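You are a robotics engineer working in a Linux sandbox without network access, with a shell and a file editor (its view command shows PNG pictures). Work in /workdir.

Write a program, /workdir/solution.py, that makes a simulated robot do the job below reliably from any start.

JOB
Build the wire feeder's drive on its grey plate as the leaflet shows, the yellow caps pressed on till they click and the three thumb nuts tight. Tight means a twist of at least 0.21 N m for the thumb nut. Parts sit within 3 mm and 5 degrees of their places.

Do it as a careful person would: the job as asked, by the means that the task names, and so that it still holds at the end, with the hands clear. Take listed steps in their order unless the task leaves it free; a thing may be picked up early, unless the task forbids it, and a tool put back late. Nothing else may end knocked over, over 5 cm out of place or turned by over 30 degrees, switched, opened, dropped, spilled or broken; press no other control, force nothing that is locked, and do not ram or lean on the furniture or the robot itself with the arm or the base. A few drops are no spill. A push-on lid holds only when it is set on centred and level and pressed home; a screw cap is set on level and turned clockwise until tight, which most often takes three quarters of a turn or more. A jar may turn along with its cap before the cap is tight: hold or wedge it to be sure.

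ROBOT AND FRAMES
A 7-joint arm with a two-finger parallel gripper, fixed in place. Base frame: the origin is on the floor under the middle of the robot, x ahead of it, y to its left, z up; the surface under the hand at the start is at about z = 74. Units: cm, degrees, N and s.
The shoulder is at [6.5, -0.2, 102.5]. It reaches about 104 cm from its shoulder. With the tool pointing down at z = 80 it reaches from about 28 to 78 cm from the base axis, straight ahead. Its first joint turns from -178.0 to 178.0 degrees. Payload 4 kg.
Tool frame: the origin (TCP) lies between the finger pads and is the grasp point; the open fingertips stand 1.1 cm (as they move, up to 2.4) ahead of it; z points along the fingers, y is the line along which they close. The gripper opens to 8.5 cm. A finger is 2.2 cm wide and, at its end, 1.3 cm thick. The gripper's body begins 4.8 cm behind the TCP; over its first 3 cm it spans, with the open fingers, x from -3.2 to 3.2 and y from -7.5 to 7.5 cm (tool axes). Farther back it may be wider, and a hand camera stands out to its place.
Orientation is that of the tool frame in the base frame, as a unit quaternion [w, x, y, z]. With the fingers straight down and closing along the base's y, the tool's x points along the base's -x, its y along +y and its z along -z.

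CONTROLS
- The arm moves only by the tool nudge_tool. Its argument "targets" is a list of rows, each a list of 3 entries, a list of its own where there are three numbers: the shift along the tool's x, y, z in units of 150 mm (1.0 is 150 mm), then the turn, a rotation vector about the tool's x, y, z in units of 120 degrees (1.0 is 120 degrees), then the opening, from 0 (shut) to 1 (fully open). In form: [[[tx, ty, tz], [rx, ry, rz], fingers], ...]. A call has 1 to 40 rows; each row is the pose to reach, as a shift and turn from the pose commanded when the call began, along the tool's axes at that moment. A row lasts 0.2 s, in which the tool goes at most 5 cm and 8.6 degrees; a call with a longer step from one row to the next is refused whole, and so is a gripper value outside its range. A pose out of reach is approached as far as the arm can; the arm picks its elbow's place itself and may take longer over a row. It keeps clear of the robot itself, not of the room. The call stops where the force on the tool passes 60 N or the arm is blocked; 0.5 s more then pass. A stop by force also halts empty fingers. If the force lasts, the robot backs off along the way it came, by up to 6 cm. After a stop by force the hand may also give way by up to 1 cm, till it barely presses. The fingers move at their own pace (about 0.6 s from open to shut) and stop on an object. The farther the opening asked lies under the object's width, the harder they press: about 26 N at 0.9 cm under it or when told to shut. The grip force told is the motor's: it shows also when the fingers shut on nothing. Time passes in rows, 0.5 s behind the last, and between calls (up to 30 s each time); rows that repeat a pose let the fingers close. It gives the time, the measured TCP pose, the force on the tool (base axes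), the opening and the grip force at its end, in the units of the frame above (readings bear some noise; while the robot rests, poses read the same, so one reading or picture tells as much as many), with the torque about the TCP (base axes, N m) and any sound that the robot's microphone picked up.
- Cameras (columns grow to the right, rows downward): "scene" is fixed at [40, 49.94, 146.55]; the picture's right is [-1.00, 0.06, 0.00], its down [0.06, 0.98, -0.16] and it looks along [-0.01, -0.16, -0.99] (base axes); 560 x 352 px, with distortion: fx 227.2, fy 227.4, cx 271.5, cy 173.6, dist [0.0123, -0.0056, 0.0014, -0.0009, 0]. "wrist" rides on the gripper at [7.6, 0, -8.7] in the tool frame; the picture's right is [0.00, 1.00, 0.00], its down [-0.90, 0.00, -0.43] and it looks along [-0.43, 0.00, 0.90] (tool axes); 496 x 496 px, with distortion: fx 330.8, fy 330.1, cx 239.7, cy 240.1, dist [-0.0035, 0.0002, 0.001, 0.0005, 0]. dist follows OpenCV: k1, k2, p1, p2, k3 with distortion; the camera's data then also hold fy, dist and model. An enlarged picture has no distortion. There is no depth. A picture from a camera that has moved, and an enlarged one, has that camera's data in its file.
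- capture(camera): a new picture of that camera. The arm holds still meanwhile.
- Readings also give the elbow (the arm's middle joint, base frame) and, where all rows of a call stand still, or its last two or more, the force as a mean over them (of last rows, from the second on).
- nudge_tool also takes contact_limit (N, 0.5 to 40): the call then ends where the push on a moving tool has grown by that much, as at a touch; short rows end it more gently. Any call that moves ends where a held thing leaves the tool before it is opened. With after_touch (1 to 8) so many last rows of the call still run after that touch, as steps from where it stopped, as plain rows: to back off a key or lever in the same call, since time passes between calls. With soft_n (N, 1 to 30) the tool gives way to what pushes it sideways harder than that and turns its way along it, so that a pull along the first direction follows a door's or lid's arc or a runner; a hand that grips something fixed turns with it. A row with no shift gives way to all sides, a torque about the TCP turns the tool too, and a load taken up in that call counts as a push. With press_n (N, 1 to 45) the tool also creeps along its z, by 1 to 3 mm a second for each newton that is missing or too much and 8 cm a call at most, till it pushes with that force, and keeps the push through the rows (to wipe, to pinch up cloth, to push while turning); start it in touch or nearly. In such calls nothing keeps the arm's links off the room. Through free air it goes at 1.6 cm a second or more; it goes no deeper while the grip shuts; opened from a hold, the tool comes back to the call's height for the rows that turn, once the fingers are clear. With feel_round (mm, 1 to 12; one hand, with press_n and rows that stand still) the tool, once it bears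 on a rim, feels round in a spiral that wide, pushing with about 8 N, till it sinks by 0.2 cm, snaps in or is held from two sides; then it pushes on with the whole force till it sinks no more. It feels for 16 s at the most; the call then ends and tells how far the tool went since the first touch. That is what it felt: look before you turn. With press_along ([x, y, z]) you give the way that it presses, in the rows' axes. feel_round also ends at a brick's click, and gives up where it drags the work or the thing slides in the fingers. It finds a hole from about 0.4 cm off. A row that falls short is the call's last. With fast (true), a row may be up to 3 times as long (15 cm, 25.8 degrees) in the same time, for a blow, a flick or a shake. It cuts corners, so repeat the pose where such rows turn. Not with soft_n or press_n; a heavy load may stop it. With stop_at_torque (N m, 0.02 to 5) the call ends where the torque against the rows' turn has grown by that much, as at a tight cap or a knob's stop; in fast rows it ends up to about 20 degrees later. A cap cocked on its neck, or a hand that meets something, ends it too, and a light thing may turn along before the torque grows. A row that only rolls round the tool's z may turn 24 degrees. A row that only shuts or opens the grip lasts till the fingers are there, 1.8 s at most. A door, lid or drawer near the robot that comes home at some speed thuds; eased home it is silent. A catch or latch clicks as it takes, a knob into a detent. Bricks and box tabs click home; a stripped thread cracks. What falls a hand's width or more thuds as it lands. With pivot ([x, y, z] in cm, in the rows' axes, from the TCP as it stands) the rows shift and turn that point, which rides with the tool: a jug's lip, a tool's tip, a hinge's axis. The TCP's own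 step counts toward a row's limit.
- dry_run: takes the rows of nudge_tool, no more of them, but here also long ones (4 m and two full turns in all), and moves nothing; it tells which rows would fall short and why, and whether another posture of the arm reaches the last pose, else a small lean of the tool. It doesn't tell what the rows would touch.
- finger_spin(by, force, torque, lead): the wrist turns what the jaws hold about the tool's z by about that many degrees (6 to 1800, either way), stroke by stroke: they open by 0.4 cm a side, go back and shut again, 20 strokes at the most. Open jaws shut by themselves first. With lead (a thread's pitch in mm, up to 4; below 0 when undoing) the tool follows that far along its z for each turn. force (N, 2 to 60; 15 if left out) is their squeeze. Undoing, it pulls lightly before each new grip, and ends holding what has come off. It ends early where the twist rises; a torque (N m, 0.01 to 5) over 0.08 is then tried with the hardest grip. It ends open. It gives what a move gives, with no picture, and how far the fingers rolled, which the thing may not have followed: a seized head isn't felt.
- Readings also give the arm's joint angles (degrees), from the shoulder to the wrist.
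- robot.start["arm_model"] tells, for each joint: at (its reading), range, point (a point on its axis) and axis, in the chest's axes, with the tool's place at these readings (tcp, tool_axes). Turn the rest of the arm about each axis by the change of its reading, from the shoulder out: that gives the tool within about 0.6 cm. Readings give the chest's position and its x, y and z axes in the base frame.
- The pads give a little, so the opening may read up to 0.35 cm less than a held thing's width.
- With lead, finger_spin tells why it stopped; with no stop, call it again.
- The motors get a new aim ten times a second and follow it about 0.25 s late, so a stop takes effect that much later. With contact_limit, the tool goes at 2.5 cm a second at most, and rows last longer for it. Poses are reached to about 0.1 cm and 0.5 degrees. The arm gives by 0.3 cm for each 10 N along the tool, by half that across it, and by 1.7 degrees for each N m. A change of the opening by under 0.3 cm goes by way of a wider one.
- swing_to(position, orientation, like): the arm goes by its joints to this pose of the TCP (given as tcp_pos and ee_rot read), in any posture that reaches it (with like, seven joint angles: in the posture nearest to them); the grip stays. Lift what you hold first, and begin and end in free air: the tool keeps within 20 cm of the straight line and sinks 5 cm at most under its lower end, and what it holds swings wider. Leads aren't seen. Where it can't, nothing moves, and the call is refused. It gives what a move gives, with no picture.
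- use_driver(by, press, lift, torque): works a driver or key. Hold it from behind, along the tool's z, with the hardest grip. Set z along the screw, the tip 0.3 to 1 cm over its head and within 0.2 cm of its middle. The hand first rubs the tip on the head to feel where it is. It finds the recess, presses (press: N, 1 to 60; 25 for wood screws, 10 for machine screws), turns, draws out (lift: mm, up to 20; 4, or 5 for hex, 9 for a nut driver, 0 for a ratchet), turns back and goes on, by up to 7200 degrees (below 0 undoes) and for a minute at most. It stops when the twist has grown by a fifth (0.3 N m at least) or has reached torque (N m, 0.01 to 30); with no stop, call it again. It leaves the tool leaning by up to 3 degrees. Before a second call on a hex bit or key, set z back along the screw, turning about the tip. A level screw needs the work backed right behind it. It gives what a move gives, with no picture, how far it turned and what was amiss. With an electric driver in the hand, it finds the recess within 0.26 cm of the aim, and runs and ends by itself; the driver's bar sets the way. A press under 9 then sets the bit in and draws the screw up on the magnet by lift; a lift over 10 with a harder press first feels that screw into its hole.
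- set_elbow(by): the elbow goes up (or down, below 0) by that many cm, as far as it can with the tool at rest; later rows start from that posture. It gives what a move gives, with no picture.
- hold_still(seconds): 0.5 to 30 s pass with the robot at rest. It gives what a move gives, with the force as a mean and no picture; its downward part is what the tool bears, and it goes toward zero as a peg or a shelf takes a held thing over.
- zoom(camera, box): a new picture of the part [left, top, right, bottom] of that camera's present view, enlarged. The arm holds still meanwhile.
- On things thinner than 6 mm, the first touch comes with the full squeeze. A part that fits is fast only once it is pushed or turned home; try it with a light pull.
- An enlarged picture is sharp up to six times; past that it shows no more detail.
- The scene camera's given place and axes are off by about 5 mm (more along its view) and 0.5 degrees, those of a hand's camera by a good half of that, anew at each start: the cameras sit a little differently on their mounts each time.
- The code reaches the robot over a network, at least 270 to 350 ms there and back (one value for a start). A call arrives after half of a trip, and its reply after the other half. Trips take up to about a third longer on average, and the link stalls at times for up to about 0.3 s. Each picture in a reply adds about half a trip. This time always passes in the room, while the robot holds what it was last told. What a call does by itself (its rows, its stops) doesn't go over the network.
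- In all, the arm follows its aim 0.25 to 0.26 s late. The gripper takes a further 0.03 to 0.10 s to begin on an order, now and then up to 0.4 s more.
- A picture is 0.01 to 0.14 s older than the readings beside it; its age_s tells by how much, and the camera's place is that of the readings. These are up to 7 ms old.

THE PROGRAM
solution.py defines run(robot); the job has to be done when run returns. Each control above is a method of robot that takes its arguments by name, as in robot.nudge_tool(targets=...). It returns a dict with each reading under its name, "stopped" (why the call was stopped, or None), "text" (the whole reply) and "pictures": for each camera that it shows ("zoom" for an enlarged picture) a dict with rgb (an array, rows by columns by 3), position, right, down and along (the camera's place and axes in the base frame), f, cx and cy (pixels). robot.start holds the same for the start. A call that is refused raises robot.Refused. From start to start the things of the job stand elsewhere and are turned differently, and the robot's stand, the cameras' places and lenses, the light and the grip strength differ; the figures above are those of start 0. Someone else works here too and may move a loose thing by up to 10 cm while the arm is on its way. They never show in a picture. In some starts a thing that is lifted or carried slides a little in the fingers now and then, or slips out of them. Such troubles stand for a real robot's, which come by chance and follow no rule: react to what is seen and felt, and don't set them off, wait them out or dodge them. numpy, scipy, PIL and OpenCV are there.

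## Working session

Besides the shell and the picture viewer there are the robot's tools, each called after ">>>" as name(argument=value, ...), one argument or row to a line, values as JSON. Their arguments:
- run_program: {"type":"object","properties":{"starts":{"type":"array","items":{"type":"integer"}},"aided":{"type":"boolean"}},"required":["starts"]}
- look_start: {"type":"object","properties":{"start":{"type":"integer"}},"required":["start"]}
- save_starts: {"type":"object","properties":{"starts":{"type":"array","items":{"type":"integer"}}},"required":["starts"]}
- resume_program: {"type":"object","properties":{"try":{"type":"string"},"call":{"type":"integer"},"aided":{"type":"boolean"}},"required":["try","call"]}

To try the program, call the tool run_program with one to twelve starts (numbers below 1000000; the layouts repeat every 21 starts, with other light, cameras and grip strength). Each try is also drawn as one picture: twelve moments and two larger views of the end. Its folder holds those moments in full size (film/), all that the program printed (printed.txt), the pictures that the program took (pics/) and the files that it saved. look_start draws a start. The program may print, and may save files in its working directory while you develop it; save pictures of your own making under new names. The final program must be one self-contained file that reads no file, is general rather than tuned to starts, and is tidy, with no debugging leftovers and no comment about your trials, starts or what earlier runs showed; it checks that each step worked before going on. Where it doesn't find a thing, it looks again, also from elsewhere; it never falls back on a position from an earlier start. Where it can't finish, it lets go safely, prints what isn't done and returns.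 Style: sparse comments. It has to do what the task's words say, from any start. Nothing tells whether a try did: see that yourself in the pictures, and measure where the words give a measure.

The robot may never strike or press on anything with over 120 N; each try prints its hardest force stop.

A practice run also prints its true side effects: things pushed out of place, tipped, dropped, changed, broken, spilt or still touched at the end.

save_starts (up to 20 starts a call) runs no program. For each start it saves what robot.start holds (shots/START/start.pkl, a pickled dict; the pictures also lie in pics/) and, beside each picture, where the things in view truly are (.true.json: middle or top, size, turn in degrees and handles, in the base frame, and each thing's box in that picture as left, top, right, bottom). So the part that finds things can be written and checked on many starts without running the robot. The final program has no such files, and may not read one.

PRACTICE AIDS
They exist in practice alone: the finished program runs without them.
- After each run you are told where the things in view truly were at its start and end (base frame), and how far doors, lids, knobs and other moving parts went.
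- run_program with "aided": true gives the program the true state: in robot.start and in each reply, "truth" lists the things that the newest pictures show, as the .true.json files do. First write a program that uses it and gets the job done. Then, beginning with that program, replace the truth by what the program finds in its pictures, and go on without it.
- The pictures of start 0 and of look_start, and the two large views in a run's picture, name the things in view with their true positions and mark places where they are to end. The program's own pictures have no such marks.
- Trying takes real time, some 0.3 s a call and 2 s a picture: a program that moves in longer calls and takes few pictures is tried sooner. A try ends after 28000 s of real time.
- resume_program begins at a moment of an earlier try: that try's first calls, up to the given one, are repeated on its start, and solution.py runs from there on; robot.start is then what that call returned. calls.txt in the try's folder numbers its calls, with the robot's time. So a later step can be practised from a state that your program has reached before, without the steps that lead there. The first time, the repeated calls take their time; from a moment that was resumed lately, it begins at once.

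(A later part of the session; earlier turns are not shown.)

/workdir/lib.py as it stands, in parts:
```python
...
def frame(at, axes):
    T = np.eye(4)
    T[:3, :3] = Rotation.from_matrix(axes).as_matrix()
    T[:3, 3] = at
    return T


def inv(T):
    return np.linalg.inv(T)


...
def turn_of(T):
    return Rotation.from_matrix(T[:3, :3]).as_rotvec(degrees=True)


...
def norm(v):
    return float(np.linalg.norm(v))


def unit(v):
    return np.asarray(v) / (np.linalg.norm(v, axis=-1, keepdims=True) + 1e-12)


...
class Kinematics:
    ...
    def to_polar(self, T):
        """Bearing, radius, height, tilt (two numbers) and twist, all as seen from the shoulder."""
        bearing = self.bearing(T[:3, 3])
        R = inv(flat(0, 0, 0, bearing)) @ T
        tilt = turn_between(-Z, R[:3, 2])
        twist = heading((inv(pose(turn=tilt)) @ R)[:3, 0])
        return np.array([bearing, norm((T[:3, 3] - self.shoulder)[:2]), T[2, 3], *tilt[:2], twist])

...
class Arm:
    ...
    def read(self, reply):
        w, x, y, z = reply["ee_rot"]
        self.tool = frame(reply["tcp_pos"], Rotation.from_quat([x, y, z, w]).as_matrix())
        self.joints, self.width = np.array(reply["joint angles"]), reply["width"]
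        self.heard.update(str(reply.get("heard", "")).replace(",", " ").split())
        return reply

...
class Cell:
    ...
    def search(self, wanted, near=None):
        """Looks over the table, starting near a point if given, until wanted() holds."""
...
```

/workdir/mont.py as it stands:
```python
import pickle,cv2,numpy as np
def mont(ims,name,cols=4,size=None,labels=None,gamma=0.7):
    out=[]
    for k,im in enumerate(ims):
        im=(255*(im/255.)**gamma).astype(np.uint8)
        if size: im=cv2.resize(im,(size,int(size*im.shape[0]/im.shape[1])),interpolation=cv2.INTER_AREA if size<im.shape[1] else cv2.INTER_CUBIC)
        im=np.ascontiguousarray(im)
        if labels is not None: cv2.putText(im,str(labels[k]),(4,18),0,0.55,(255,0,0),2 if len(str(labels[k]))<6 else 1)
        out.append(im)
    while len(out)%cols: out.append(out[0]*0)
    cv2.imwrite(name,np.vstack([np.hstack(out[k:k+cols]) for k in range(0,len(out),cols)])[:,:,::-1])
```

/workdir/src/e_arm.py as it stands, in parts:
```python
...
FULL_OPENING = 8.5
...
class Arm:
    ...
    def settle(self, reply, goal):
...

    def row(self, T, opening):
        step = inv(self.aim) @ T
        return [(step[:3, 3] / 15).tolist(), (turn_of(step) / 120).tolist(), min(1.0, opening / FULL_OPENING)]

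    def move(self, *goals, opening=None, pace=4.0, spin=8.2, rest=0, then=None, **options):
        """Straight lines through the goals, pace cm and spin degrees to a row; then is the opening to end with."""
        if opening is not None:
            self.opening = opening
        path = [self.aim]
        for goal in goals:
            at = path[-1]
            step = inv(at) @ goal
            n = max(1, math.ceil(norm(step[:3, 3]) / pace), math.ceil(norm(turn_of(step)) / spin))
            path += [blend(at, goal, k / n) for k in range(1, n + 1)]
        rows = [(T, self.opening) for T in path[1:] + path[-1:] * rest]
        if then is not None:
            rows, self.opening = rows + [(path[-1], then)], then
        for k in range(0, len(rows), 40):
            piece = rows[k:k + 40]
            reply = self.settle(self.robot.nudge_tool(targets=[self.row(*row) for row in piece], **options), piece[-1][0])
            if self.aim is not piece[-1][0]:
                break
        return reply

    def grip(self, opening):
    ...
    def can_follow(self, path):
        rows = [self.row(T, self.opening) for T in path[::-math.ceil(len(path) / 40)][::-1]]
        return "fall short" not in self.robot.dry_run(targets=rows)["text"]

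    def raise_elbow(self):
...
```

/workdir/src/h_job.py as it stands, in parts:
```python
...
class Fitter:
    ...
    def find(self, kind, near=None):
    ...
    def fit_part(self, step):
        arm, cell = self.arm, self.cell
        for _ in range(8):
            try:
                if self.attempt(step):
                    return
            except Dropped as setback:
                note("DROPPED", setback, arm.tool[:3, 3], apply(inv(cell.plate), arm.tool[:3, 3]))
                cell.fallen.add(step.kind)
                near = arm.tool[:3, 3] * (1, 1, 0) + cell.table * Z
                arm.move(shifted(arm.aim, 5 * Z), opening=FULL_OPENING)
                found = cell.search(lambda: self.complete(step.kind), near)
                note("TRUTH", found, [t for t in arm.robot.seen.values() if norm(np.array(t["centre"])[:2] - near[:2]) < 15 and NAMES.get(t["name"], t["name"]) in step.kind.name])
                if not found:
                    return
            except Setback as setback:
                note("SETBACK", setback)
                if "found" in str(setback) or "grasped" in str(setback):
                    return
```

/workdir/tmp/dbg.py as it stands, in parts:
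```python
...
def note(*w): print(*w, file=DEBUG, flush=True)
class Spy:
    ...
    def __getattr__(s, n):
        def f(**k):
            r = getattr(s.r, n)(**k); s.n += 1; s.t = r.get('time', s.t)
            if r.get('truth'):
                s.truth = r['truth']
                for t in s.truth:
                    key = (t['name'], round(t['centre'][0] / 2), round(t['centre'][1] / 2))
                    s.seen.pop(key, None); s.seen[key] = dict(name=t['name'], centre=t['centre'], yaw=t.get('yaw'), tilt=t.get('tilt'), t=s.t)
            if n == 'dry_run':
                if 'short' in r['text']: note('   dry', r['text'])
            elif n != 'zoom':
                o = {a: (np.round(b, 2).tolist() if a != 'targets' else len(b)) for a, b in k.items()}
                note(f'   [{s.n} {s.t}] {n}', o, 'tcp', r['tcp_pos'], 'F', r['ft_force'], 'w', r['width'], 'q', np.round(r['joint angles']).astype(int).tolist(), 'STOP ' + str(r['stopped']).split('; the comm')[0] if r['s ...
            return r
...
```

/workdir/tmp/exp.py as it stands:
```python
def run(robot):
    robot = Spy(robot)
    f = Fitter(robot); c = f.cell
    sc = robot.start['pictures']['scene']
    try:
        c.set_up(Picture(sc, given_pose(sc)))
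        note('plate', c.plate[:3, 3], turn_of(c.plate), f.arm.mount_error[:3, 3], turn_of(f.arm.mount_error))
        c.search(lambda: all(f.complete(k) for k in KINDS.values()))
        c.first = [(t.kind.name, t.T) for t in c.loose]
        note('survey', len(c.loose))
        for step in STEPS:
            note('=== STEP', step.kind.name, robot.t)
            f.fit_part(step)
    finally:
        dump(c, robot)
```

```bash
cd /workdir && python3 - <<'EOF'
exec(open('/workdir/dev.py').read())
for s in range(20):
    st=pickle.load(open(f'shots/{s}/start.pkl','rb')); k=Kinematics(st)
    w,x,y,z=st['ee_rot']; T=frame(st['tcp_pos'],Rotation.from_quat([x,y,z,w]).as_matrix())
    print(s,np.round(st['joint angles']),k.to_polar(T).round(0),k.shoulder.round(1))
print(k.range); print(st['arm_model'])
EOF
grep -n "swing_to\|set_elbow" runs/017_start4/debug.txt | cut -c1-200 | head -30
```

```text
0 [ 63.  16.  -2.  80.   1.  83. 114.] [ 65.  43. 108.   0.   0. 115.] [  6.    0.  102.5]
1 [92.  9. -1. 91.  0. 81. 88.] [ 92.  37. 108.   0.   0.  88.] [  6.    0.  102.5]
2 [ -3.  25. -44.  78.  17.  84. 139.] [ 26.  45. 107.   0.   0. 154.] [  6.    0.  102.5]
3 [ -15.   13.   27.   77.   -6.   91. -139.] [ -35.   41.  113.    0.    0. -145.] [  6.   -0.  102.5]
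4 [ 25.   2.  -9.  90.   0.  89. 146.] [ 34.  32. 113.   0.   0. 146.] [  6.   -0.  102.5]
5 [ 44.   2.  -0.  90.   0.  88. 136.] [ 44.  33. 113.   0.   0. 136.] [  6.    0.  102.5]
6 [ 73.  19.  -5.  84.   2.  78. 102.] [ 77.  44. 105.   0.   0. 103.] [  6.    0.  102.5]
7 [ 70.  12.  -0.  87.   0.  81. 110.] [ 70.  40. 108.   0.   0. 110.] [  6.   -0.  102.5]
8 [  -2.   27.   35.   75.  -15.   83. -145.] [ -23.   49.  105.    0.    0. -157.] [  6.   -0.  102.5]
9 [ 66.  11.  -1.  81.   0.  88. 113.] [ 67.  40. 112.   0.   0. 113.] [  6.    0.  102.5]
10 [ 19.  14. -18.  80.   4.  87. 143.] [ 33.  41. 111.   0.   0. 147.] [  6.    0.  102.5]
11 [ 17.  13. -18.  79.   4.  89. 145.] [ 31.  40. 112.   0.   0. 149.] [  6.   -0.  102.5]
12 [ 52.   3.  -3.  88.   0.  88. 125.] [ 55.  34. 113.   0.   0. 125.] [  6.   -0.  102.5]
13 [ 91.  20. -15.  83.   5.  78.  73.] [102.  45. 105.   0.   0.  78.] [  6.   -0.  102.5]
14 [ 67.  17.  -1.  81.   0.  82. 112.] [ 68.  43. 107.   0.   0. 112.] [  6.   -0.  102.5]
15 [ 18.  28. -21.  72.  10.  83. 141.] [ 31.  49. 105.   0.   0. 149.] [  6.    0.  102.5]
16 [  18.   13.   37.   84.   -8.   85. -161.] [ -11.   40.  110.    0.    0. -169.] [  6.    0.  102.5]
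17 [ 30.  26. -11.  72.   5.  82. 139.] [ 37.  49. 105.   0.   0. 143.] [  6.    0.  102.5]
18 [ -0.  29. -39.  65.  18.  92. 146.] [ 21.  49. 110.   0.  -0. 159.] [  6.   -0.  102.5]
19 [81.  7. -2. 88.  0. 86. 98.] [ 82.  36. 111.   0.   0.  98.] [  6.   -0.  102.5]
[[-175.  175.]
 [-126.  126.]
 [-175.  175.]
 [   2.  145.]
 [-175.  175.]
 [-117.  117.]
 [-175.  175.]]
{'at': [80.68, 6.86, -1.46, 87.69, 0.17, 85.45, 97.84], 'range': [[-175.0, 175.0], [-126.0, 126.0], [-175.0, 175.0], [2.0, 145.0], [-175.0, 175.0], [-117.0, 117.0], [-175.0, 175.0]], 'point': [[6.0, 0.0, -12.84], [6.53, -0.09, 0.0], [7.57, 2.29, 20.89], [7.34, 4.86, 41.78], [9.55, 25.53, 40.12], [10.97, 35.99, 39.28], [10.95, 35.99, 22.54]], 'axis': [[0.0, 0.0, 1.0], [-0.9868, 0.1619, 0.0], [-0.0193, -0.1179, -0.9928], [-0.9906, 0.1368, 0.0031], [-0.1361, -0.9875, 0.0794], [-0.9906, 0.1366, 0.0001], [0.0001, 0.0001, 1.0]], 'slides': [False, False, False, False, False, False, False], 'tcp': [10.95, 35.99, 8.33], 'tool_axes': [[-1.0, 0.0001, 0.0001], [0.0001, 1.0, -0.0001], [-0.0001, -0.0001, -1.0]]}
4:   [9 22.7] set_elbow {'by': 20} tcp [37.69, 36.83, 94.9] F [0.0, 0.4, 0.2] w 8.53 q [44, 29, -8, 87, 4, 64, 73]  {'out of reach, approached as far as the arm can': 'row 1'}
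7:   [16 34.9] set_elbow {'by': 20} tcp [42.15, 32.44, 94.96] F [0.8, 0.7, 0.6] w 8.53 q [57, 29, 23, 88, -12, 66, -66]  {'out of reach, approached as far as the arm can': 'row 1'}
81:   [119 217.5] set_elbow {'by': 20} tcp [36.18, 31.22, 89.78] F [0.0, 0.3, -0.5] w 1.98 q [60, 27, 20, 102, -11, 53, -85]  {'out of reach, approached as far as the arm can': 'row 1'}
287:   [306 357.7] set_elbow {'by': 20} tcp [22.9, 48.98, 84.98] F [-0.5, 0.4, -0.4] w 1.58 q [56, 35, -8, 103, -23, 32, 74]  {'out of reach, approached as far as the arm can': 'row 1'}
302:   [323 389.0] set_elbow {'by': 20} tcp [38.68, 33.72, 89.51] F [0.0, 0.1, -0.7] w 1.57 q [63, 32, 27, 96, -18, 56, -75]  {'out of reach, approached as far as the arm can': 'row 1'}
553:   [547 562.6] set_elbow {'by': 20} tcp [38.24, 42.91, 88.92] F [0.4, 0.2, -1.1] w 1.99 q [62, 39, 16, 81, -12, 62, -88]  {'out of reach, approached as far as the arm can': 'row 1'}
643:   [638 702.9] set_elbow {'by': 20} tcp [42.87, 38.34, 90.43] F [0.2, 0.1, 0.6] w 2.02 q [37, 38, -15, 81, 11, 62, 80]  {'out of reach, approached as far as the arm can': 'row 1'}
1048:   [1011 1199.5] set_elbow {'by': 20} tcp [14.62, 46.14, 86.23] F [0.1, -0.8, 0.4] w 4.51 q [65, 36, -21, 97, 16, 51, -18]  {'out of reach, approached as far as the arm can': 'row 1'}
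1163:   [1121 1426.8] set_elbow {'by': 20} tcp [32.19, 68.85, 85.88] F [-0.2, -0.3, 0.5] w 4.52 q [66, 63, -8, 37, 6, 70, 4]  {'out of reach, approached as far as the arm can': 'row 1'}
```

```bash
cd /workdir && grep -n -B7 -A4 "DROPPED" runs/017_start4/debug.txt | cut -c1-330; python3 - <<'EOF'
import re
for name in ('017_start4','017_start7'):
    L=open(f'runs/{name}/debug.txt').read().split('=== STEP nut')[1:]
    for s in L:
        print([int(re.search(r'q \[(.*?)\]',l).group(1).split(',')[2]) for l in s.split('\n') if 'stop_at_torque' in l])
EOF
grep -n -A8 "^sweep" runs/017_start4/debug.txt | sed -n 11,20p | cut -c1-300
```

```text
659-   [651 741.0] nudge_tool {'targets': 1} tcp [50.18, 17.66, 83.72] F [-0.6, -0.8, 0.7] w 5.15 q [30, 36, 12, 98, -10, 46, 2]  
660-   [652 744.4] nudge_tool {'targets': 2, 'contact_limit': 5} tcp [50.16, 17.66, 77.12] F [-0.6, 0.2, -0.2] w 5.15 q [28, 43, 10, 101, -12, 37, 4]  
661-   [653 745.9] nudge_tool {'targets': 2} tcp [50.17, 17.64, 77.14] F [-0.1, -0.6, 0.4] w 3.62 q [28, 43, 10, 101, -12, 37, 4]  
662-width 3.62 3.55
663-first [0.035 0.003 0.024] 0.52 free [-0.153  0.01   0.144] [-0.637 -1.184 -0.   ] 0.7
664-   [655 748.6] nudge_tool {'targets': 6} tcp [50.36, 17.72, 86.1] F [0.2, -0.3, -1.5] w 3.62 q [30, 34, 12, 96, -9, 51, 1]  
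665-   [657 753.0] nudge_tool {'targets': 17} tcp [45.12, 28.84, 94.32] F [-0.6, 0.4, 0.0] w 2.22 q [42, 29, 9, 87, -4, 64, 0] STOP stopped in row 11: the held thing left the tool {'heard': 'thud'}
666:DROPPED the pressure roll slipped out of the fingers [45.12 28.84 94.32] [ 8.017  1.131 13.356]
667-   [658 754.8] nudge_tool {'targets': 2} tcp [45.3, 28.71, 99.29] F [0.3, -0.7, 0.2] w 8.52 q [42, 27, 9, 82, -4, 72, 0]  
668-   [660 757.7] nudge_tool {'targets': 9} tcp [44.41, 28.08, 105.88] F [0.4, 0.2, 0.0] w 8.52 q [42, 12, 8, 92, -2, 61, 2]  
669-TRUTH True [{'name': 'pressure roll', 'centre': [49.9, 17.6, 83.9], 'yaw': 15.0, 'tilt': 1, 't': 748.6}, {'name': 'pressure roll', 'centre': [49.3, 19.4, 75.0], 'yaw': 13.0, 'tilt': 0, 't': 757.7}]
670-grasp pressure roll [49.281 19.405 73.962] 0 None 3.55 5.15 [ 23.96   47.789  77.184   0.     -0.    -23.96 ]
[35, 34, 35, 35, 35, 35, 35, 35, 34, 34, 35, 35, 34, 35, 35, 34, 35, 34, 34, 34, 35, 34, -31]
[-11, -26, -26, -25, -26, -25, -26, -25, -25, -26, -26, -24, -24, -24, -25, -24, -24, -24, -24, -23, -23, -46]
[39, -9, -10, -10, -9, -10, -8, -9, -9, -8, -8, -8, -7, -8, -8, -7, -7, -7, -8, -6, -7, -57]
[28, 28, 28, 27, 27, 28, 27, 27, 28, 27, 27, 28, 27, 27, 27, 27, 28, 27, 27, 27, 27, 28, 28, 27, -22]
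[27, 25, 26, 26, 26, 26, 26, 25, 26, 26, 26, 27, 27, 26, 26, 26, 26, 25, 25, 26, 26, 26, -45]
[38, 38, 38, 38, 38, 37, 39, 39, 38, 38, 38, 37, 38, 38, 38, 38, 38, 38, 37, 38, 37, 38, -30]
1063:sweep -50 50 0.7292722408250825
1064-   [1025 1222.5] nudge_tool {'targets': 4, 'stop_at_torque': 0.12} tcp [40.0, 29.36, 88.75] F [-0.1, 0.3, 1.0] w 2.83 q [33, 30, -11, 99, 6, 52, -7] STOP stopped in row 3: the torque grew by the amount asked 
1065-   [1026 1225.1] nudge_tool {'targets': 7} tcp [40.06, 29.49, 88.8] F [1.9, 0.6, -1.1] w 2.89 q [9, 40, -52, 98, 36, 60, 18]  
1066-   [1027 1226.3] nudge_tool {'targets': 2} tcp [40.06, 29.49, 88.79] F [0.8, -0.6, 2.5] w 2.89 q [9, 40, -51, 98, 35, 60, 15]  
1067-   [1028 1227.8] nudge_tool {'targets': 3} tcp [40.07, 29.49, 88.79] F [0.0, -0.9, 2.1] w 2.89 q [9, 39, -50, 98, 34, 60, 13]  
1068-   [1029 1229.3] nudge_tool {'targets': 3} tcp [40.07, 29.49, 88.79] F [0.7, -0.5, 2.0] w 2.89 q [10, 39, -50, 98, 34, 59, 10]  
1069-   [1030 1230.5] nudge_tool {'targets': 2} tcp [40.07, 29.49, 88.79] F [-1.3, -0.6, 2.6] w 2.89 q [10, 39, -49, 98, 33, 59, 8]  
1070-   [1031 1231.9] nudge_tool {'targets': 3} tcp [40.08, 29.49, 88.79] F [0.9, 0.3, 0.5] w 2.89 q [11, 38, -48, 98, 32, 59, 5]  
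1071-   [1032 1233.4] nudge_tool {'targets': 3} tcp [40.08, 29.49, 88.79] F [-0.9, 0.0, 0.0] w 2.89 q [11, 38, -47, 98, 32, 58, 3]  
--
```

```bash
cd /workdir && python3 - <<'EOF'
import re
p='src/e_arm.py'; s=open(p).read()
s=s.replace('''    def row(self, T, opening):
        step = inv(self.aim) @ T
        return [(step[:3, 3] / 15).tolist(), (turn_of(step) / 120).tolist(), min(1.0, opening / FULL_OPENING)]
''','''    def targets(self, rows):
        """The (pose, opening) rows as the robot takes them; a turn runs on past half a turn without a jump."""
        found, last = [], np.zeros(3)
        for T, opening in rows:
            step = inv(self.aim) @ T
            turn = turn_of(step)
            last = min(turn, turn - 360 * unit(turn), key=lambda option: norm(option - last))
            found.append([(step[:3, 3] / 15).tolist(), (last / 120).tolist(), min(1.0, opening / FULL_OPENING)])
        return found
''')
s=s.replace('''        for k in range(0, len(rows), 40):
            piece = rows[k:k + 40]
            reply = self.settle(self.robot.nudge_tool(targets=[self.row(*row) for row in piece], **options), piece[-1][0])
            if self.aim is not piece[-1][0]:
                break
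        return reply
''','''        while True:
            piece = list(takewhile(lambda row: norm(turn_of(inv(self.aim) @ row[0])) < 170, rows[:40]))
            rows, end = rows[len(piece):], piece[-1][0]
            reply = self.settle(self.robot.nudge_tool(targets=self.targets(piece), **options), end)
            if not rows or self.aim is not end:
                return reply
''')
s=s.replace('''        rows = [self.row(T, self.opening) for T in path[::-math.ceil(len(path) / 40)][::-1]]
        return "fall short" not in self.robot.dry_run(targets=rows)["text"]
''','''        rows = [(T, self.opening) for T in path[::-math.ceil(len(path) / 40)][::-1]]
        return "fall short" not in self.robot.dry_run(targets=self.targets(rows))["text"]
''')
open(p,'w').write(s)
p='src/h_job.py'; s=open(p).read()
s=s.replace('''if "found" in str(setback) or "grasped" in str(setback):''','''if "found" in str(setback) or "grasped" in str(setback) or "clear way" in str(setback) and not arm.held:''')
open(p,'w').write(s)
p='tmp/dbg.py'; s=open(p).read()
s=s.replace("note('   dry', r['text'])","note('   dry', r['text'][r['text'].find('(row'):][:130])")
open(p,'w').write(s)
EOF
./build.sh tmp/dbg.py tmp/exp.py && python3 -c "import solution" ; rm -f debug.txt
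```

```text
(no output)
```

>>> run_program(
  starts=[4,16,0,5,9,10,11,13,14,18],
  aided=true,
)

```text
start 4: the program ran to its end; ended at 1759 s after 864 calls; force stops 0; side effects: none; picture: runs/018_start4/film.png
truly, at the start (base frame, cm): brass pinion middle [28.7, 55.0, 75.3], turned -11.0 degrees; drive gear middle [14.5, 76.6, 75.0], turned 129.0 degrees; grooved drive roll middle [34.5, 59.1, 75.0], turned -68.0 degrees; drive gear middle [26.8, 66.7, 75.0], turned 176.0 degrees; grooved drive roll middle [10.6, 56.7, 75.0], turned -27.0 degrees; inlet guide middle [27.0, 33.4, 76.0], turned -21.0 degrees; centre guide middle [29.5, 76.7, 76.0], turned -69.0 degrees; outlet guide middle [3.3, 68.8, 76.0], turned -17.0 degrees; pressure arm middle [53.7, 8.9, 76.5], turned 57.0 degrees; pressure roll middle [49.8, 17.5, 75.0], turned 14.0 degrees; tension lever middle [64.4, 31.9, 75.1], turned 36.0 degrees; pressure arm middle [32.5, 25.1, 76.5], turned -39.0 degrees; pressure roll middle [62.5, 4.6, 75.0], turned 33.0 degrees; tension lever middle [66.5, -5.1, 75.1], turned 122.0 degrees; pivot bridge middle [66.5, 18.2, 74.5], turned 128.0 degrees; retaining cap middle [82.1, 23.6, 74.8], turned -4.0 degrees
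truly, at the end (base frame, cm): brass pinion middle [36.1, 31.2, 82.3], turned -30.0 degrees; drive gear middle [40.1, 29.4, 82.0], turned 159.0 degrees; grooved drive roll middle [34.4, 35.1, 84.0], turned -180.0 degrees; drive gear middle [34.4, 35.1, 82.0], turned -137.0 degrees; grooved drive roll middle [40.1, 29.5, 84.0], turned -138.0 degrees; inlet guide middle [32.9, 39.6, 83.0], turned -45.0 degrees; centre guide middle [38.6, 33.7, 83.0], turned 135.0 degrees; outlet guide middle [44.6, 27.8, 83.0], turned -45.0 degrees; pressure arm middle [37.8, 40.2, 83.5], turned -44.0 degrees; pressure roll middle [37.3, 37.7, 84.0], turned 50.0 degrees; tension lever middle [37.2, 44.7, 82.1], turned -44.0 degrees; pressure arm middle [45.2, 32.8, 83.5], turned -47.0 degrees; pressure roll middle [42.8, 32.4, 84.0], turned 77.0 degrees; tension lever middle [49.6, 32.4, 82.1], turned -42.0 degrees; pivot bridge middle [43.1, 38.1, 83.3], turned -45.0 degrees; retaining cap middle [42.7, 32.4, 85.8], turned 72.0 degrees

start 16: the program ran to its end; ended at 1552 s after 739 calls; force stops 0; side effects: none; picture: runs/018_start16/film.png
truly, at the start (base frame, cm): brass pinion middle [22.8, 33.0, 75.3], turned -144.0 degrees; drive gear middle [37.8, 81.9, 75.0], turned -141.0 degrees; grooved drive roll middle [4.6, 75.2, 75.0], turned -46.0 degrees; drive gear middle [10.3, 59.9, 75.0], turned -164.0 degrees; grooved drive roll middle [19.4, 64.1, 75.0], turned 166.0 degrees; inlet guide middle [30.2, 51.0, 76.0], turned -118.0 degrees; centre guide middle [-3.7, 61.4, 76.0], turned -6.0 degrees; outlet guide middle [20.6, 47.7, 76.0], turned -123.0 degrees; pressure arm middle [50.4, 22.7, 76.5], turned 122.0 degrees; pressure roll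 middle [63.7, 4.3, 75.0], turned 125.0 degrees; tension lever middle [80.6, 26.8, 75.1], turned 168.0 degrees; pressure arm middle [49.0, 9.2, 76.5], turned -54.0 degrees; pressure roll middle [67.7, 17.5, 75.0], turned -9.0 degrees; tension lever middle [61.8, 30.0, 75.1], turned 98.0 degrees; pivot bridge middle [55.9, 35.5, 74.5], turned -122.0 degrees; retaining cap middle [71.5, 34.2, 74.8], turned 164.0 degrees
truly, at the end (base frame, cm): brass pinion middle [32.6, 34.8, 82.3], turned -68.0 degrees; drive gear middle [36.5, 33.0, 82.0], turned -144.0 degrees; grooved drive roll middle [36.5, 33.0, 84.0], turned 170.0 degrees; drive gear middle [30.9, 38.7, 82.0], turned -129.0 degrees; grooved drive roll middle [30.8, 38.7, 84.0], turned -129.0 degrees; inlet guide middle [29.3, 43.1, 83.0], turned -46.0 degrees; centre guide middle [35.2, 37.3, 83.0], turned -45.0 degrees; outlet guide middle [41.1, 31.3, 83.0], turned -45.0 degrees; pressure arm middle [34.3, 43.8, 83.5], turned -43.0 degrees; pressure roll middle [39.2, 36.0, 84.0], turned 168.0 degrees; tension lever middle [46.0, 35.9, 82.1], turned -42.0 degrees; pressure arm middle [41.6, 36.4, 83.5], turned -47.0 degrees; pressure roll middle [33.8, 41.3, 84.0], turned 27.0 degrees; tension lever middle [33.8, 48.1, 82.1], turned -48.0 degrees; pivot bridge middle [39.6, 41.6, 83.3], turned -45.0 degrees; retaining cap middle [39.2, 35.9, 85.8], turned 177.0 degrees

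start 0: the program ran to its end; ended at 1357 s after 662 calls; force stops 0; side effects: none; picture: runs/018_start0/film.png
truly, at the start (base frame, cm): brass pinion middle [18.0, 46.4, 75.3], turned 135.0 degrees; drive gear middle [18.4, 30.6, 75.0], turned -48.0 degrees; grooved drive roll middle [15.3, 52.5, 75.0], turned 62.0 degrees; drive gear middle [12.0, 63.9, 75.0], turned 81.0 degrees; grooved drive roll middle [2.5, 49.1, 75.0], turned 180.0 degrees; inlet guide middle [57.7, 32.3, 76.0], turned 118.0 degrees; centre guide middle [3.3, 60.6, 76.0], turned -34.0 degrees; outlet guide middle [7.8, 71.5, 76.0], turned 44.0 degrees; pressure arm middle [45.5, 15.7, 76.5], turned 175.0 degrees; pressure roll middle [28.0, 25.3, 75.0], turned 148.0 degrees; tension lever middle [33.9, 52.9, 75.1], turned 76.0 degrees; pressure arm middle [75.9, 12.0, 76.5], turned 43.0 degrees; pressure roll middle [45.2, 42.7, 75.0], turned 158.0 degrees; tension lever middle [63.6, 30.2, 75.1], turned 139.0 degrees; pivot bridge middle [56.7, -2.1, 74.5], turned 3.0 degrees; retaining cap middle [59.6, 17.6, 74.8], turned 67.0 degrees
truly, at the end (base frame, cm): brass pinion middle [29.1, 31.2, 82.3], turned -170.0 degrees; drive gear middle [27.4, 35.1, 82.0], turned 8.0 degrees; grooved drive roll middle [27.3, 35.1, 84.0], turned 126.0 degrees; drive gear middle [33.0, 29.4, 82.0], turned 105.0 degrees; grooved drive roll middle [33.0, 29.5, 84.0], turned -135.0 degrees; inlet guide middle [25.9, 39.5, 83.0], turned -45.0 degrees; centre guide middle [31.6, 33.7, 83.0], turned -45.0 degrees; outlet guide middle [37.5, 27.8, 83.0], turned -45.0 degrees; pressure arm middle [30.7, 40.2, 83.5], turned -43.0 degrees; tension lever middle [30.1, 44.8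, 82.1], turned -43.0 degrees; pressure arm middle [38.1, 32.8, 83.5], turned -46.0 degrees; pressure roll middle [45.2, 42.7, 75.0], turned 158.0 degrees; tension lever middle [42.5, 32.4, 82.1], turned -42.0 degrees; pivot bridge middle [36.0, 38.1, 83.3], turned 134.0 degrees; retaining cap middle [35.7, 32.4, 85.8], turned 102.0 degrees; retaining cap middle [30.3, 37.8, 85.8], turned 77.0 degrees

start 5: the program ran to its end; ended at 1359 s after 683 calls; force stops 0; side effects: none; picture: runs/018_start5/film.png
truly, at the start (base frame, cm): brass pinion middle [32.5, 48.7, 75.3], turned -141.0 degrees; drive gear middle [16.3, 57.2, 75.0], turned 26.0 degrees; grooved drive roll middle [23.0, 48.1, 75.0], turned -112.0 degrees; drive gear middle [6.3, 56.0, 75.0], turned -57.0 degrees; grooved drive roll middle [44.8, 64.8, 75.0], turned 174.0 degrees; inlet guide middle [65.3, 38.1, 76.0], turned -107.0 degrees; centre guide middle [47.2, 71.6, 76.0], turned -63.0 degrees; outlet guide middle [29.1, 43.5, 76.0], turned 109.0 degrees; pressure arm middle [36.9, 24.5, 76.5], turned -10.0 degrees; pressure roll middle [63.3, 7.8, 75.0], turned -50.0 degrees; tension lever middle [85.3, 27.9, 75.1], turned 144.0 degrees; pressure arm middle [69.5, 27.7, 76.5], turned 132.0 degrees; pressure roll middle [73.4, -1.5, 75.0], turned -65.0 degrees; tension lever middle [59.6, 17.8, 75.1], turned -132.0 degrees; pivot bridge middle [73.8, 8.9, 74.5], turned 97.0 degrees; retaining cap middle [76.1, 17.8, 74.8], turned -45.0 degrees
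truly, at the end (base frame, cm): brass pinion middle [43.3, 31.2, 82.3], turned 114.0 degrees; drive gear middle [41.5, 35.1, 82.0], turned -76.0 degrees; grooved drive roll middle [41.5, 35.1, 84.0], turned 132.0 degrees; drive gear middle [47.1, 29.5, 82.0], turned 179.0 degrees; grooved drive roll middle [47.2, 29.4, 84.0], turned -111.0 degrees; inlet guide middle [40.0, 39.5, 83.0], turned -45.0 degrees; centre guide middle [45.8, 33.8, 83.0], turned 135.0 degrees; outlet guide middle [51.7, 27.8, 83.0], turned -45.0 degrees; pressure arm middle [44.8, 40.2, 83.5], turned -45.0 degrees; pressure roll middle [44.3, 37.8, 84.0], turned -26.0 degrees; tension lever middle [56.7, 32.3, 82.1], turned -43.0 degrees; pressure arm middle [52.3, 32.8, 83.5], turned -47.0 degrees; pressure roll middle [49.8, 32.4, 84.0], turned -23.0 degrees; tension lever middle [44.3, 44.7, 82.1], turned -44.0 degrees; pivot bridge middle [73.8, 8.9, 74.5], turned 97.0 degrees; retaining cap middle [49.8, 32.4, 85.8], turned -22.0 degrees

start 9: the program ran to its end; ended at 1446 s after 691 calls; force stops 0; side effects: none; picture: runs/018_start9/film.png
truly, at the start (base frame, cm): brass pinion middle [29.2, 45.6, 75.3], turned 108.0 degrees; drive gear middle [33.5, 57.1, 75.0], turned 150.0 degrees; grooved drive roll middle [52.8, 50.4, 75.0], turned 100.0 degrees; drive gear middle [25.3, 54.6, 75.0], turned 52.0 degrees; grooved drive roll middle [30.5, 66.6, 75.0], turned 76.0 degrees; inlet guide middle [33.9, 84.0, 76.0], turned 40.0 degrees; centre guide middle [4.8, 61.8, 76.0], turned -160.0 degrees; outlet guide middle [13.5, 68.9, 76.0], turned -22.0 degrees; pressure arm middle [63.5, 21.0, 76.5], turned -49.0 degrees; pressure roll middle [56.6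, 14.3, 75.0], turned 31.0 degrees; tension lever middle [49.7, 17.1, 75.1], turned -64.0 degrees; pressure arm middle [73.4, 3.0, 76.5], turned -40.0 degrees; pressure roll middle [79.5, 40.5, 75.0], turned 33.0 degrees; tension lever middle [62.9, 39.0, 75.1], turned 19.0 degrees; pivot bridge middle [56.4, 29.7, 74.5], turned -140.0 degrees; retaining cap middle [37.3, 30.4, 74.8], turned 13.0 degrees
truly, at the end (base frame, cm): brass pinion middle [39.7, 34.7, 82.3], turned 113.0 degrees; drive gear middle [38.0, 38.6, 82.0], turned -144.0 degrees; grooved drive roll middle [38.0, 38.7, 84.0], turned -165.0 degrees; drive gear middle [43.6, 33.0, 82.0], turned -53.0 degrees; grooved drive roll middle [43.6, 33.0, 84.0], turned -49.0 degrees; inlet guide middle [36.4, 43.0, 83.0], turned -45.0 degrees; centre guide middle [42.2, 37.2, 83.0], turned -45.0 degrees; outlet guide middle [48.2, 31.3, 83.0], turned -45.0 degrees; pressure arm middle [41.3, 43.9, 83.5], turned -44.0 degrees; pressure roll middle [40.8, 41.4, 84.0], turned 76.0 degrees; tension lever middle [53.2, 35.8, 82.1], turned -45.0 degrees; pressure arm middle [48.7, 36.3, 83.5], turned -45.0 degrees; pressure roll middle [46.3, 35.8, 84.0], turned 86.0 degrees; tension lever middle [40.8, 48.2, 82.1], turned -45.0 degrees; pivot bridge middle [46.6, 41.6, 83.3], turned 137.0 degrees; retaining cap middle [37.3, 30.4, 74.8], turned 13.0 degrees

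start 10: the program ran to its end; ended at 2189 s after 833 calls; force stops 0; side effects: none; picture: runs/018_start10/film.png
truly, at the start (base frame, cm): brass pinion middle [70.8, 4.0, 75.3], turned 102.0 degrees; drive gear middle [65.0, 19.8, 75.0], turned -94.0 degrees; grooved drive roll middle [63.0, 32.1, 75.0], turned 58.0 degrees; drive gear middle [46.9, 36.4, 75.0], turned 1.0 degrees; grooved drive roll middle [55.8, 18.5, 75.0], turned 125.0 degrees; inlet guide middle [65.9, 39.0, 76.0], turned 83.0 degrees; centre guide middle [60.2, 44.0, 76.0], turned 96.0 degrees; outlet guide middle [46.8, 13.9, 76.0], turned 131.0 degrees; pressure arm middle [53.5, -23.3, 76.5], turned -103.0 degrees; pressure roll middle [56.1, -14.1, 75.0], turned 97.0 degrees; tension lever middle [47.8, -0.3, 75.1], turned 179.0 degrees; pressure arm middle [61.3, -36.9, 76.5], turned 7.0 degrees; pressure roll middle [74.1, -6.1, 75.0], turned 22.0 degrees; tension lever middle [46.2, -21.3, 75.1], turned -177.0 degrees; pivot bridge middle [71.2, -13.5, 74.5], turned 33.0 degrees; retaining cap middle [68.6, -20.8, 74.8], turned 10.0 degrees
truly, at the end (base frame, cm): brass pinion middle [52.6, 1.5, 82.3], turned -178.0 degrees; drive gear middle [54.2, 5.5, 82.0], turned -64.0 degrees; grooved drive roll middle [54.1, -2.5, 84.0], turned 118.0 degrees; drive gear middle [54.1, -2.5, 82.0], turned 20.0 degrees; grooved drive roll middle [54.2, 5.5, 84.0], turned -85.0 degrees; inlet guide middle [56.2, 9.7, 83.0], turned -90.0 degrees; centre guide middle [56.2, 1.5, 83.0], turned 90.0 degrees; outlet guide middle [56.2, -6.9, 83.0], turned -90.0 degrees; pressure arm middle [60.2, 6.8, 83.5], turned -89.0 degrees; pressure roll middle [58.1, 5.3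, 84.0], turned -171.0 degrees; tension lever middle [63.0, 10.4, 82.3], turned -89.0 degrees; pressure arm middle [60.1, -3.8, 83.5], turned -90.0 degrees; pressure roll middle [58.1, -2.4, 84.0], turned 21.0 degrees; tension lever middle [63.0, -7.4, 82.1], turned -91.0 degrees; pivot bridge middle [62.4, 1.4, 83.3], turned 90.0 degrees; retaining cap middle [58.1, 5.3, 85.8], turned 32.0 degrees

start 11: the program ran to its end; ended at 1490 s after 725 calls; force stops 0; side effects: none; picture: runs/018_start11/film.png
truly, at the start (base frame, cm): brass pinion middle [20.1, 38.7, 75.3], turned -60.0 degrees; drive gear middle [32.6, 21.6, 75.0], turned 69.0 degrees; grooved drive roll middle [1.8, 59.5, 75.0], turned 176.0 degrees; drive gear middle [18.7, 74.5, 75.0], turned -152.0 degrees; grooved drive roll middle [11.3, 46.3, 75.0], turned -45.0 degrees; inlet guide middle [28.6, 44.3, 76.0], turned 10.0 degrees; centre guide middle [27.2, 50.8, 76.0], turned 22.0 degrees; outlet guide middle [29.2, 58.8, 76.0], turned -83.0 degrees; pressure arm middle [78.9, 3.4, 76.5], turned 87.0 degrees; pressure roll middle [51.4, 41.5, 75.0], turned -113.0 degrees; tension lever middle [58.1, 28.0, 75.1], turned -158.0 degrees; pressure arm middle [63.7, -2.5, 76.5], turned -45.0 degrees; pressure roll middle [58.2, 38.0, 75.0], turned 78.0 degrees; tension lever middle [52.5, 10.7, 75.1], turned -109.0 degrees; pivot bridge middle [70.1, 15.6, 74.5], turned 97.0 degrees; retaining cap middle [59.7, 13.6, 74.8], turned 2.0 degrees
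truly, at the end (base frame, cm): brass pinion middle [36.2, 31.2, 82.3], turned -145.0 degrees; drive gear middle [34.4, 35.1, 82.0], turned 173.0 degrees; grooved drive roll middle [40.1, 29.5, 84.0], turned 41.0 degrees; drive gear middle [40.0, 29.5, 82.0], turned -116.0 degrees; grooved drive roll middle [34.4, 35.1, 84.0], turned -109.0 degrees; inlet guide middle [28.6, 44.3, 76.0], turned 10.0 degrees; centre guide middle [38.7, 33.8, 83.0], turned 135.0 degrees; outlet guide middle [44.7, 27.8, 83.0], turned -45.0 degrees; pressure arm middle [37.7, 40.3, 83.5], turned -45.0 degrees; pressure roll middle [37.1, 37.9, 84.0], turned -88.0 degrees; tension lever middle [37.2, 44.7, 82.1], turned -45.0 degrees; pressure arm middle [45.3, 32.8, 83.5], turned -45.0 degrees; pressure roll middle [42.8, 32.2, 84.0], turned 92.0 degrees; tension lever middle [49.7, 32.3, 82.1], turned -45.0 degrees; pivot bridge middle [43.0, 38.1, 83.3], turned 135.0 degrees; retaining cap middle [42.8, 32.2, 85.8], turned 27.0 degrees

start 13: the program ran to its end; ended at 2639 s after 1302 calls; force stops 0; side effects: none; picture: runs/018_start13/film.png
truly, at the start (base frame, cm): brass pinion middle [9.7, 55.6, 75.3], turned -7.0 degrees; drive gear middle [13.3, 76.5, 75.0], turned 117.0 degrees; grooved drive roll middle [26.0, 53.0, 75.0], turned -175.0 degrees; drive gear middle [7.8, 71.1, 75.0], turned -140.0 degrees; grooved drive roll middle [31.3, 59.8, 75.0], turned 165.0 degrees; inlet guide middle [18.8, 48.2, 76.0], turned 53.0 degrees; centre guide middle [53.4, 52.6, 76.0], turned 170.0 degrees; outlet guide middle [24.7, 69.1, 76.0], turned 29.0 degrees; pressure arm middle [46.1, 20.6, 76.5], turned 38.0 degrees; pressure roll middle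 [61.4, 15.7, 75.0], turned 88.0 degrees; tension lever middle [55.1, 28.6, 75.1], turned -37.0 degrees; pressure arm middle [67.9, 26.3, 76.5], turned -98.0 degrees; pressure roll middle [30.5, 36.6, 75.0], turned -95.0 degrees; tension lever middle [79.7, 7.2, 75.1], turned 125.0 degrees; pivot bridge middle [81.6, 24.7, 74.5], turned -51.0 degrees; retaining cap middle [67.5, 39.9, 74.8], turned -84.0 degrees
truly, at the end (base frame, cm): brass pinion middle [36.2, 38.2, 82.3], turned -45.0 degrees; drive gear middle [13.3, 76.5, 75.0], turned 117.0 degrees; grooved drive roll middle [34.4, 42.1, 82.0], turned 55.0 degrees; drive gear middle [18.4, 52.3, 76.4], turned 127.0 degrees; grooved drive roll middle [40.1, 36.5, 82.0], turned 33.0 degrees; inlet guide middle [18.0, 46.5, 75.9], turned 44.0 degrees; centre guide middle [38.7, 40.8, 83.0], turned 135.0 degrees; outlet guide middle [44.6, 34.9, 83.0], turned -45.0 degrees; pressure arm middle [37.7, 47.4, 83.5], turned -45.0 degrees; pressure roll middle [42.7, 39.5, 84.0], turned 165.0 degrees; tension lever middle [37.3, 51.7, 82.1], turned -45.0 degrees; pressure arm middle [45.2, 39.9, 83.5], turned -47.0 degrees; pressure roll middle [37.2, 44.9, 84.0], turned -19.0 degrees; tension lever middle [49.6, 39.4, 82.1], turned -42.0 degrees; pivot bridge middle [81.6, 24.7, 74.5], turned -51.0 degrees; retaining cap middle [42.7, 39.4, 85.8], turned -71.0 degrees

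start 14: the program ran to its end; ended at 1969 s after 973 calls; force stops 0; side effects: none; picture: runs/018_start14/film.png
truly, at the start (base frame, cm): brass pinion middle [25.6, 62.7, 75.3], turned -48.0 degrees; drive gear middle [20.8, 70.3, 75.0], turned 104.0 degrees; grooved drive roll middle [16.6, 57.3, 75.0], turned 69.0 degrees; drive gear middle [16.1, 77.1, 75.0], turned 49.0 degrees; grooved drive roll middle [1.6, 66.9, 75.0], turned -176.0 degrees; inlet guide middle [35.7, 70.5, 76.0], turned 12.0 degrees; centre guide middle [10.6, 62.2, 76.0], turned -78.0 degrees; outlet guide middle [2.9, 77.0, 76.0], turned -32.0 degrees; pressure arm middle [26.4, 37.9, 76.5], turned -60.0 degrees; pressure roll middle [55.1, 14.9, 75.0], turned -43.0 degrees; tension lever middle [52.9, 26.8, 75.1], turned 28.0 degrees; pressure arm middle [68.6, 6.1, 76.5], turned -96.0 degrees; pressure roll middle [61.5, 17.7, 75.0], turned 116.0 degrees; tension lever middle [61.5, 33.5, 75.1], turned 59.0 degrees; pivot bridge middle [55.1, 40.7, 74.5], turned -15.0 degrees; retaining cap middle [47.7, 58.6, 74.8], turned -67.0 degrees
truly, at the end (base frame, cm): brass pinion middle [32.7, 41.8, 82.3], turned -23.0 degrees; drive gear middle [30.9, 45.7, 82.0], turned 150.0 degrees; grooved drive roll middle [30.9, 45.7, 84.0], turned -46.0 degrees; drive gear middle [18.8, 64.7, 76.4], turned 79.0 degrees; grooved drive roll middle [36.6, 40.0, 82.0], turned -129.0 degrees; inlet guide middle [29.4, 50.2, 83.0], turned -45.0 degrees; centre guide middle [35.2, 44.3, 83.0], turned -45.0 degrees; outlet guide middle [41.1, 38.4, 83.0], turned -45.0 degrees; pressure arm middle [34.2, 50.8, 83.5], turned -43.0 degrees; pressure roll middle [39.3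, 42.9, 84.0], turned -1.0 degrees; tension lever middle [33.7, 55.4, 82.3], turned -44.0 degrees; pressure arm middle [41.7, 43.3, 83.5], turned -46.0 degrees; pressure roll middle [33.8, 48.4, 84.0], turned 166.0 degrees; tension lever middle [46.1, 42.9, 82.1], turned -45.0 degrees; pivot bridge middle [39.5, 48.7, 83.3], turned 135.0 degrees; retaining cap middle [33.8, 48.4, 85.8], turned -60.0 degrees

start 18: the program ran to its end; ended at 1525 s after 763 calls; force stops 0; side effects: none; picture: runs/018_start18/film.png
truly, at the start (base frame, cm): brass pinion middle [20.8, 48.0, 75.3], turned -42.0 degrees; drive gear middle [11.3, 64.5, 75.0], turned 111.0 degrees; grooved drive roll middle [24.1, 35.4, 75.0], turned -23.0 degrees; drive gear middle [22.6, 69.8, 75.0], turned 103.0 degrees; grooved drive roll middle [4.7, 55.5, 75.0], turned 173.0 degrees; inlet guide middle [26.5, 75.5, 76.0], turned 161.0 degrees; centre guide middle [19.2, 57.7, 76.0], turned 77.0 degrees; outlet guide middle [39.6, 66.0, 76.0], turned 23.0 degrees; pressure arm middle [51.8, 21.4, 76.5], turned -27.0 degrees; pressure roll middle [40.0, 18.1, 75.0], turned -165.0 degrees; tension lever middle [29.8, 27.1, 75.1], turned 63.0 degrees; pressure arm middle [61.9, 7.7, 76.5], turned 13.0 degrees; pressure roll middle [75.5, 18.2, 75.0], turned -73.0 degrees; tension lever middle [57.6, 36.0, 75.1], turned -4.0 degrees; pivot bridge middle [67.3, 25.5, 74.5], turned -121.0 degrees; retaining cap middle [70.7, 3.5, 74.8], turned 129.0 degrees
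truly, at the end (base frame, cm): brass pinion middle [32.6, 34.7, 82.3], turned 1.0 degrees; drive gear middle [36.6, 33.0, 82.0], turned 136.0 degrees; grooved drive roll middle [30.9, 38.6, 84.0], turned 72.0 degrees; drive gear middle [30.9, 38.6, 82.0], turned 147.0 degrees; grooved drive roll middle [36.5, 33.0, 84.0], turned -143.0 degrees; inlet guide middle [29.4, 43.1, 83.0], turned -45.0 degrees; centre guide middle [35.2, 37.2, 83.0], turned 135.0 degrees; outlet guide middle [41.1, 31.3, 83.0], turned -45.0 degrees; pressure arm middle [34.3, 43.8, 83.5], turned -43.0 degrees; pressure roll middle [33.8, 41.3, 84.0], turned -158.0 degrees; tension lever middle [33.8, 48.1, 82.1], turned -48.0 degrees; pressure arm middle [41.8, 36.3, 83.5], turned -44.0 degrees; pressure roll middle [39.4, 35.7, 84.0], turned -48.0 degrees; tension lever middle [46.1, 35.8, 82.1], turned -45.0 degrees; pivot bridge middle [39.6, 41.6, 83.3], turned -46.0 degrees; retaining cap middle [39.4, 35.7, 85.8], turned 174.0 degrees
```

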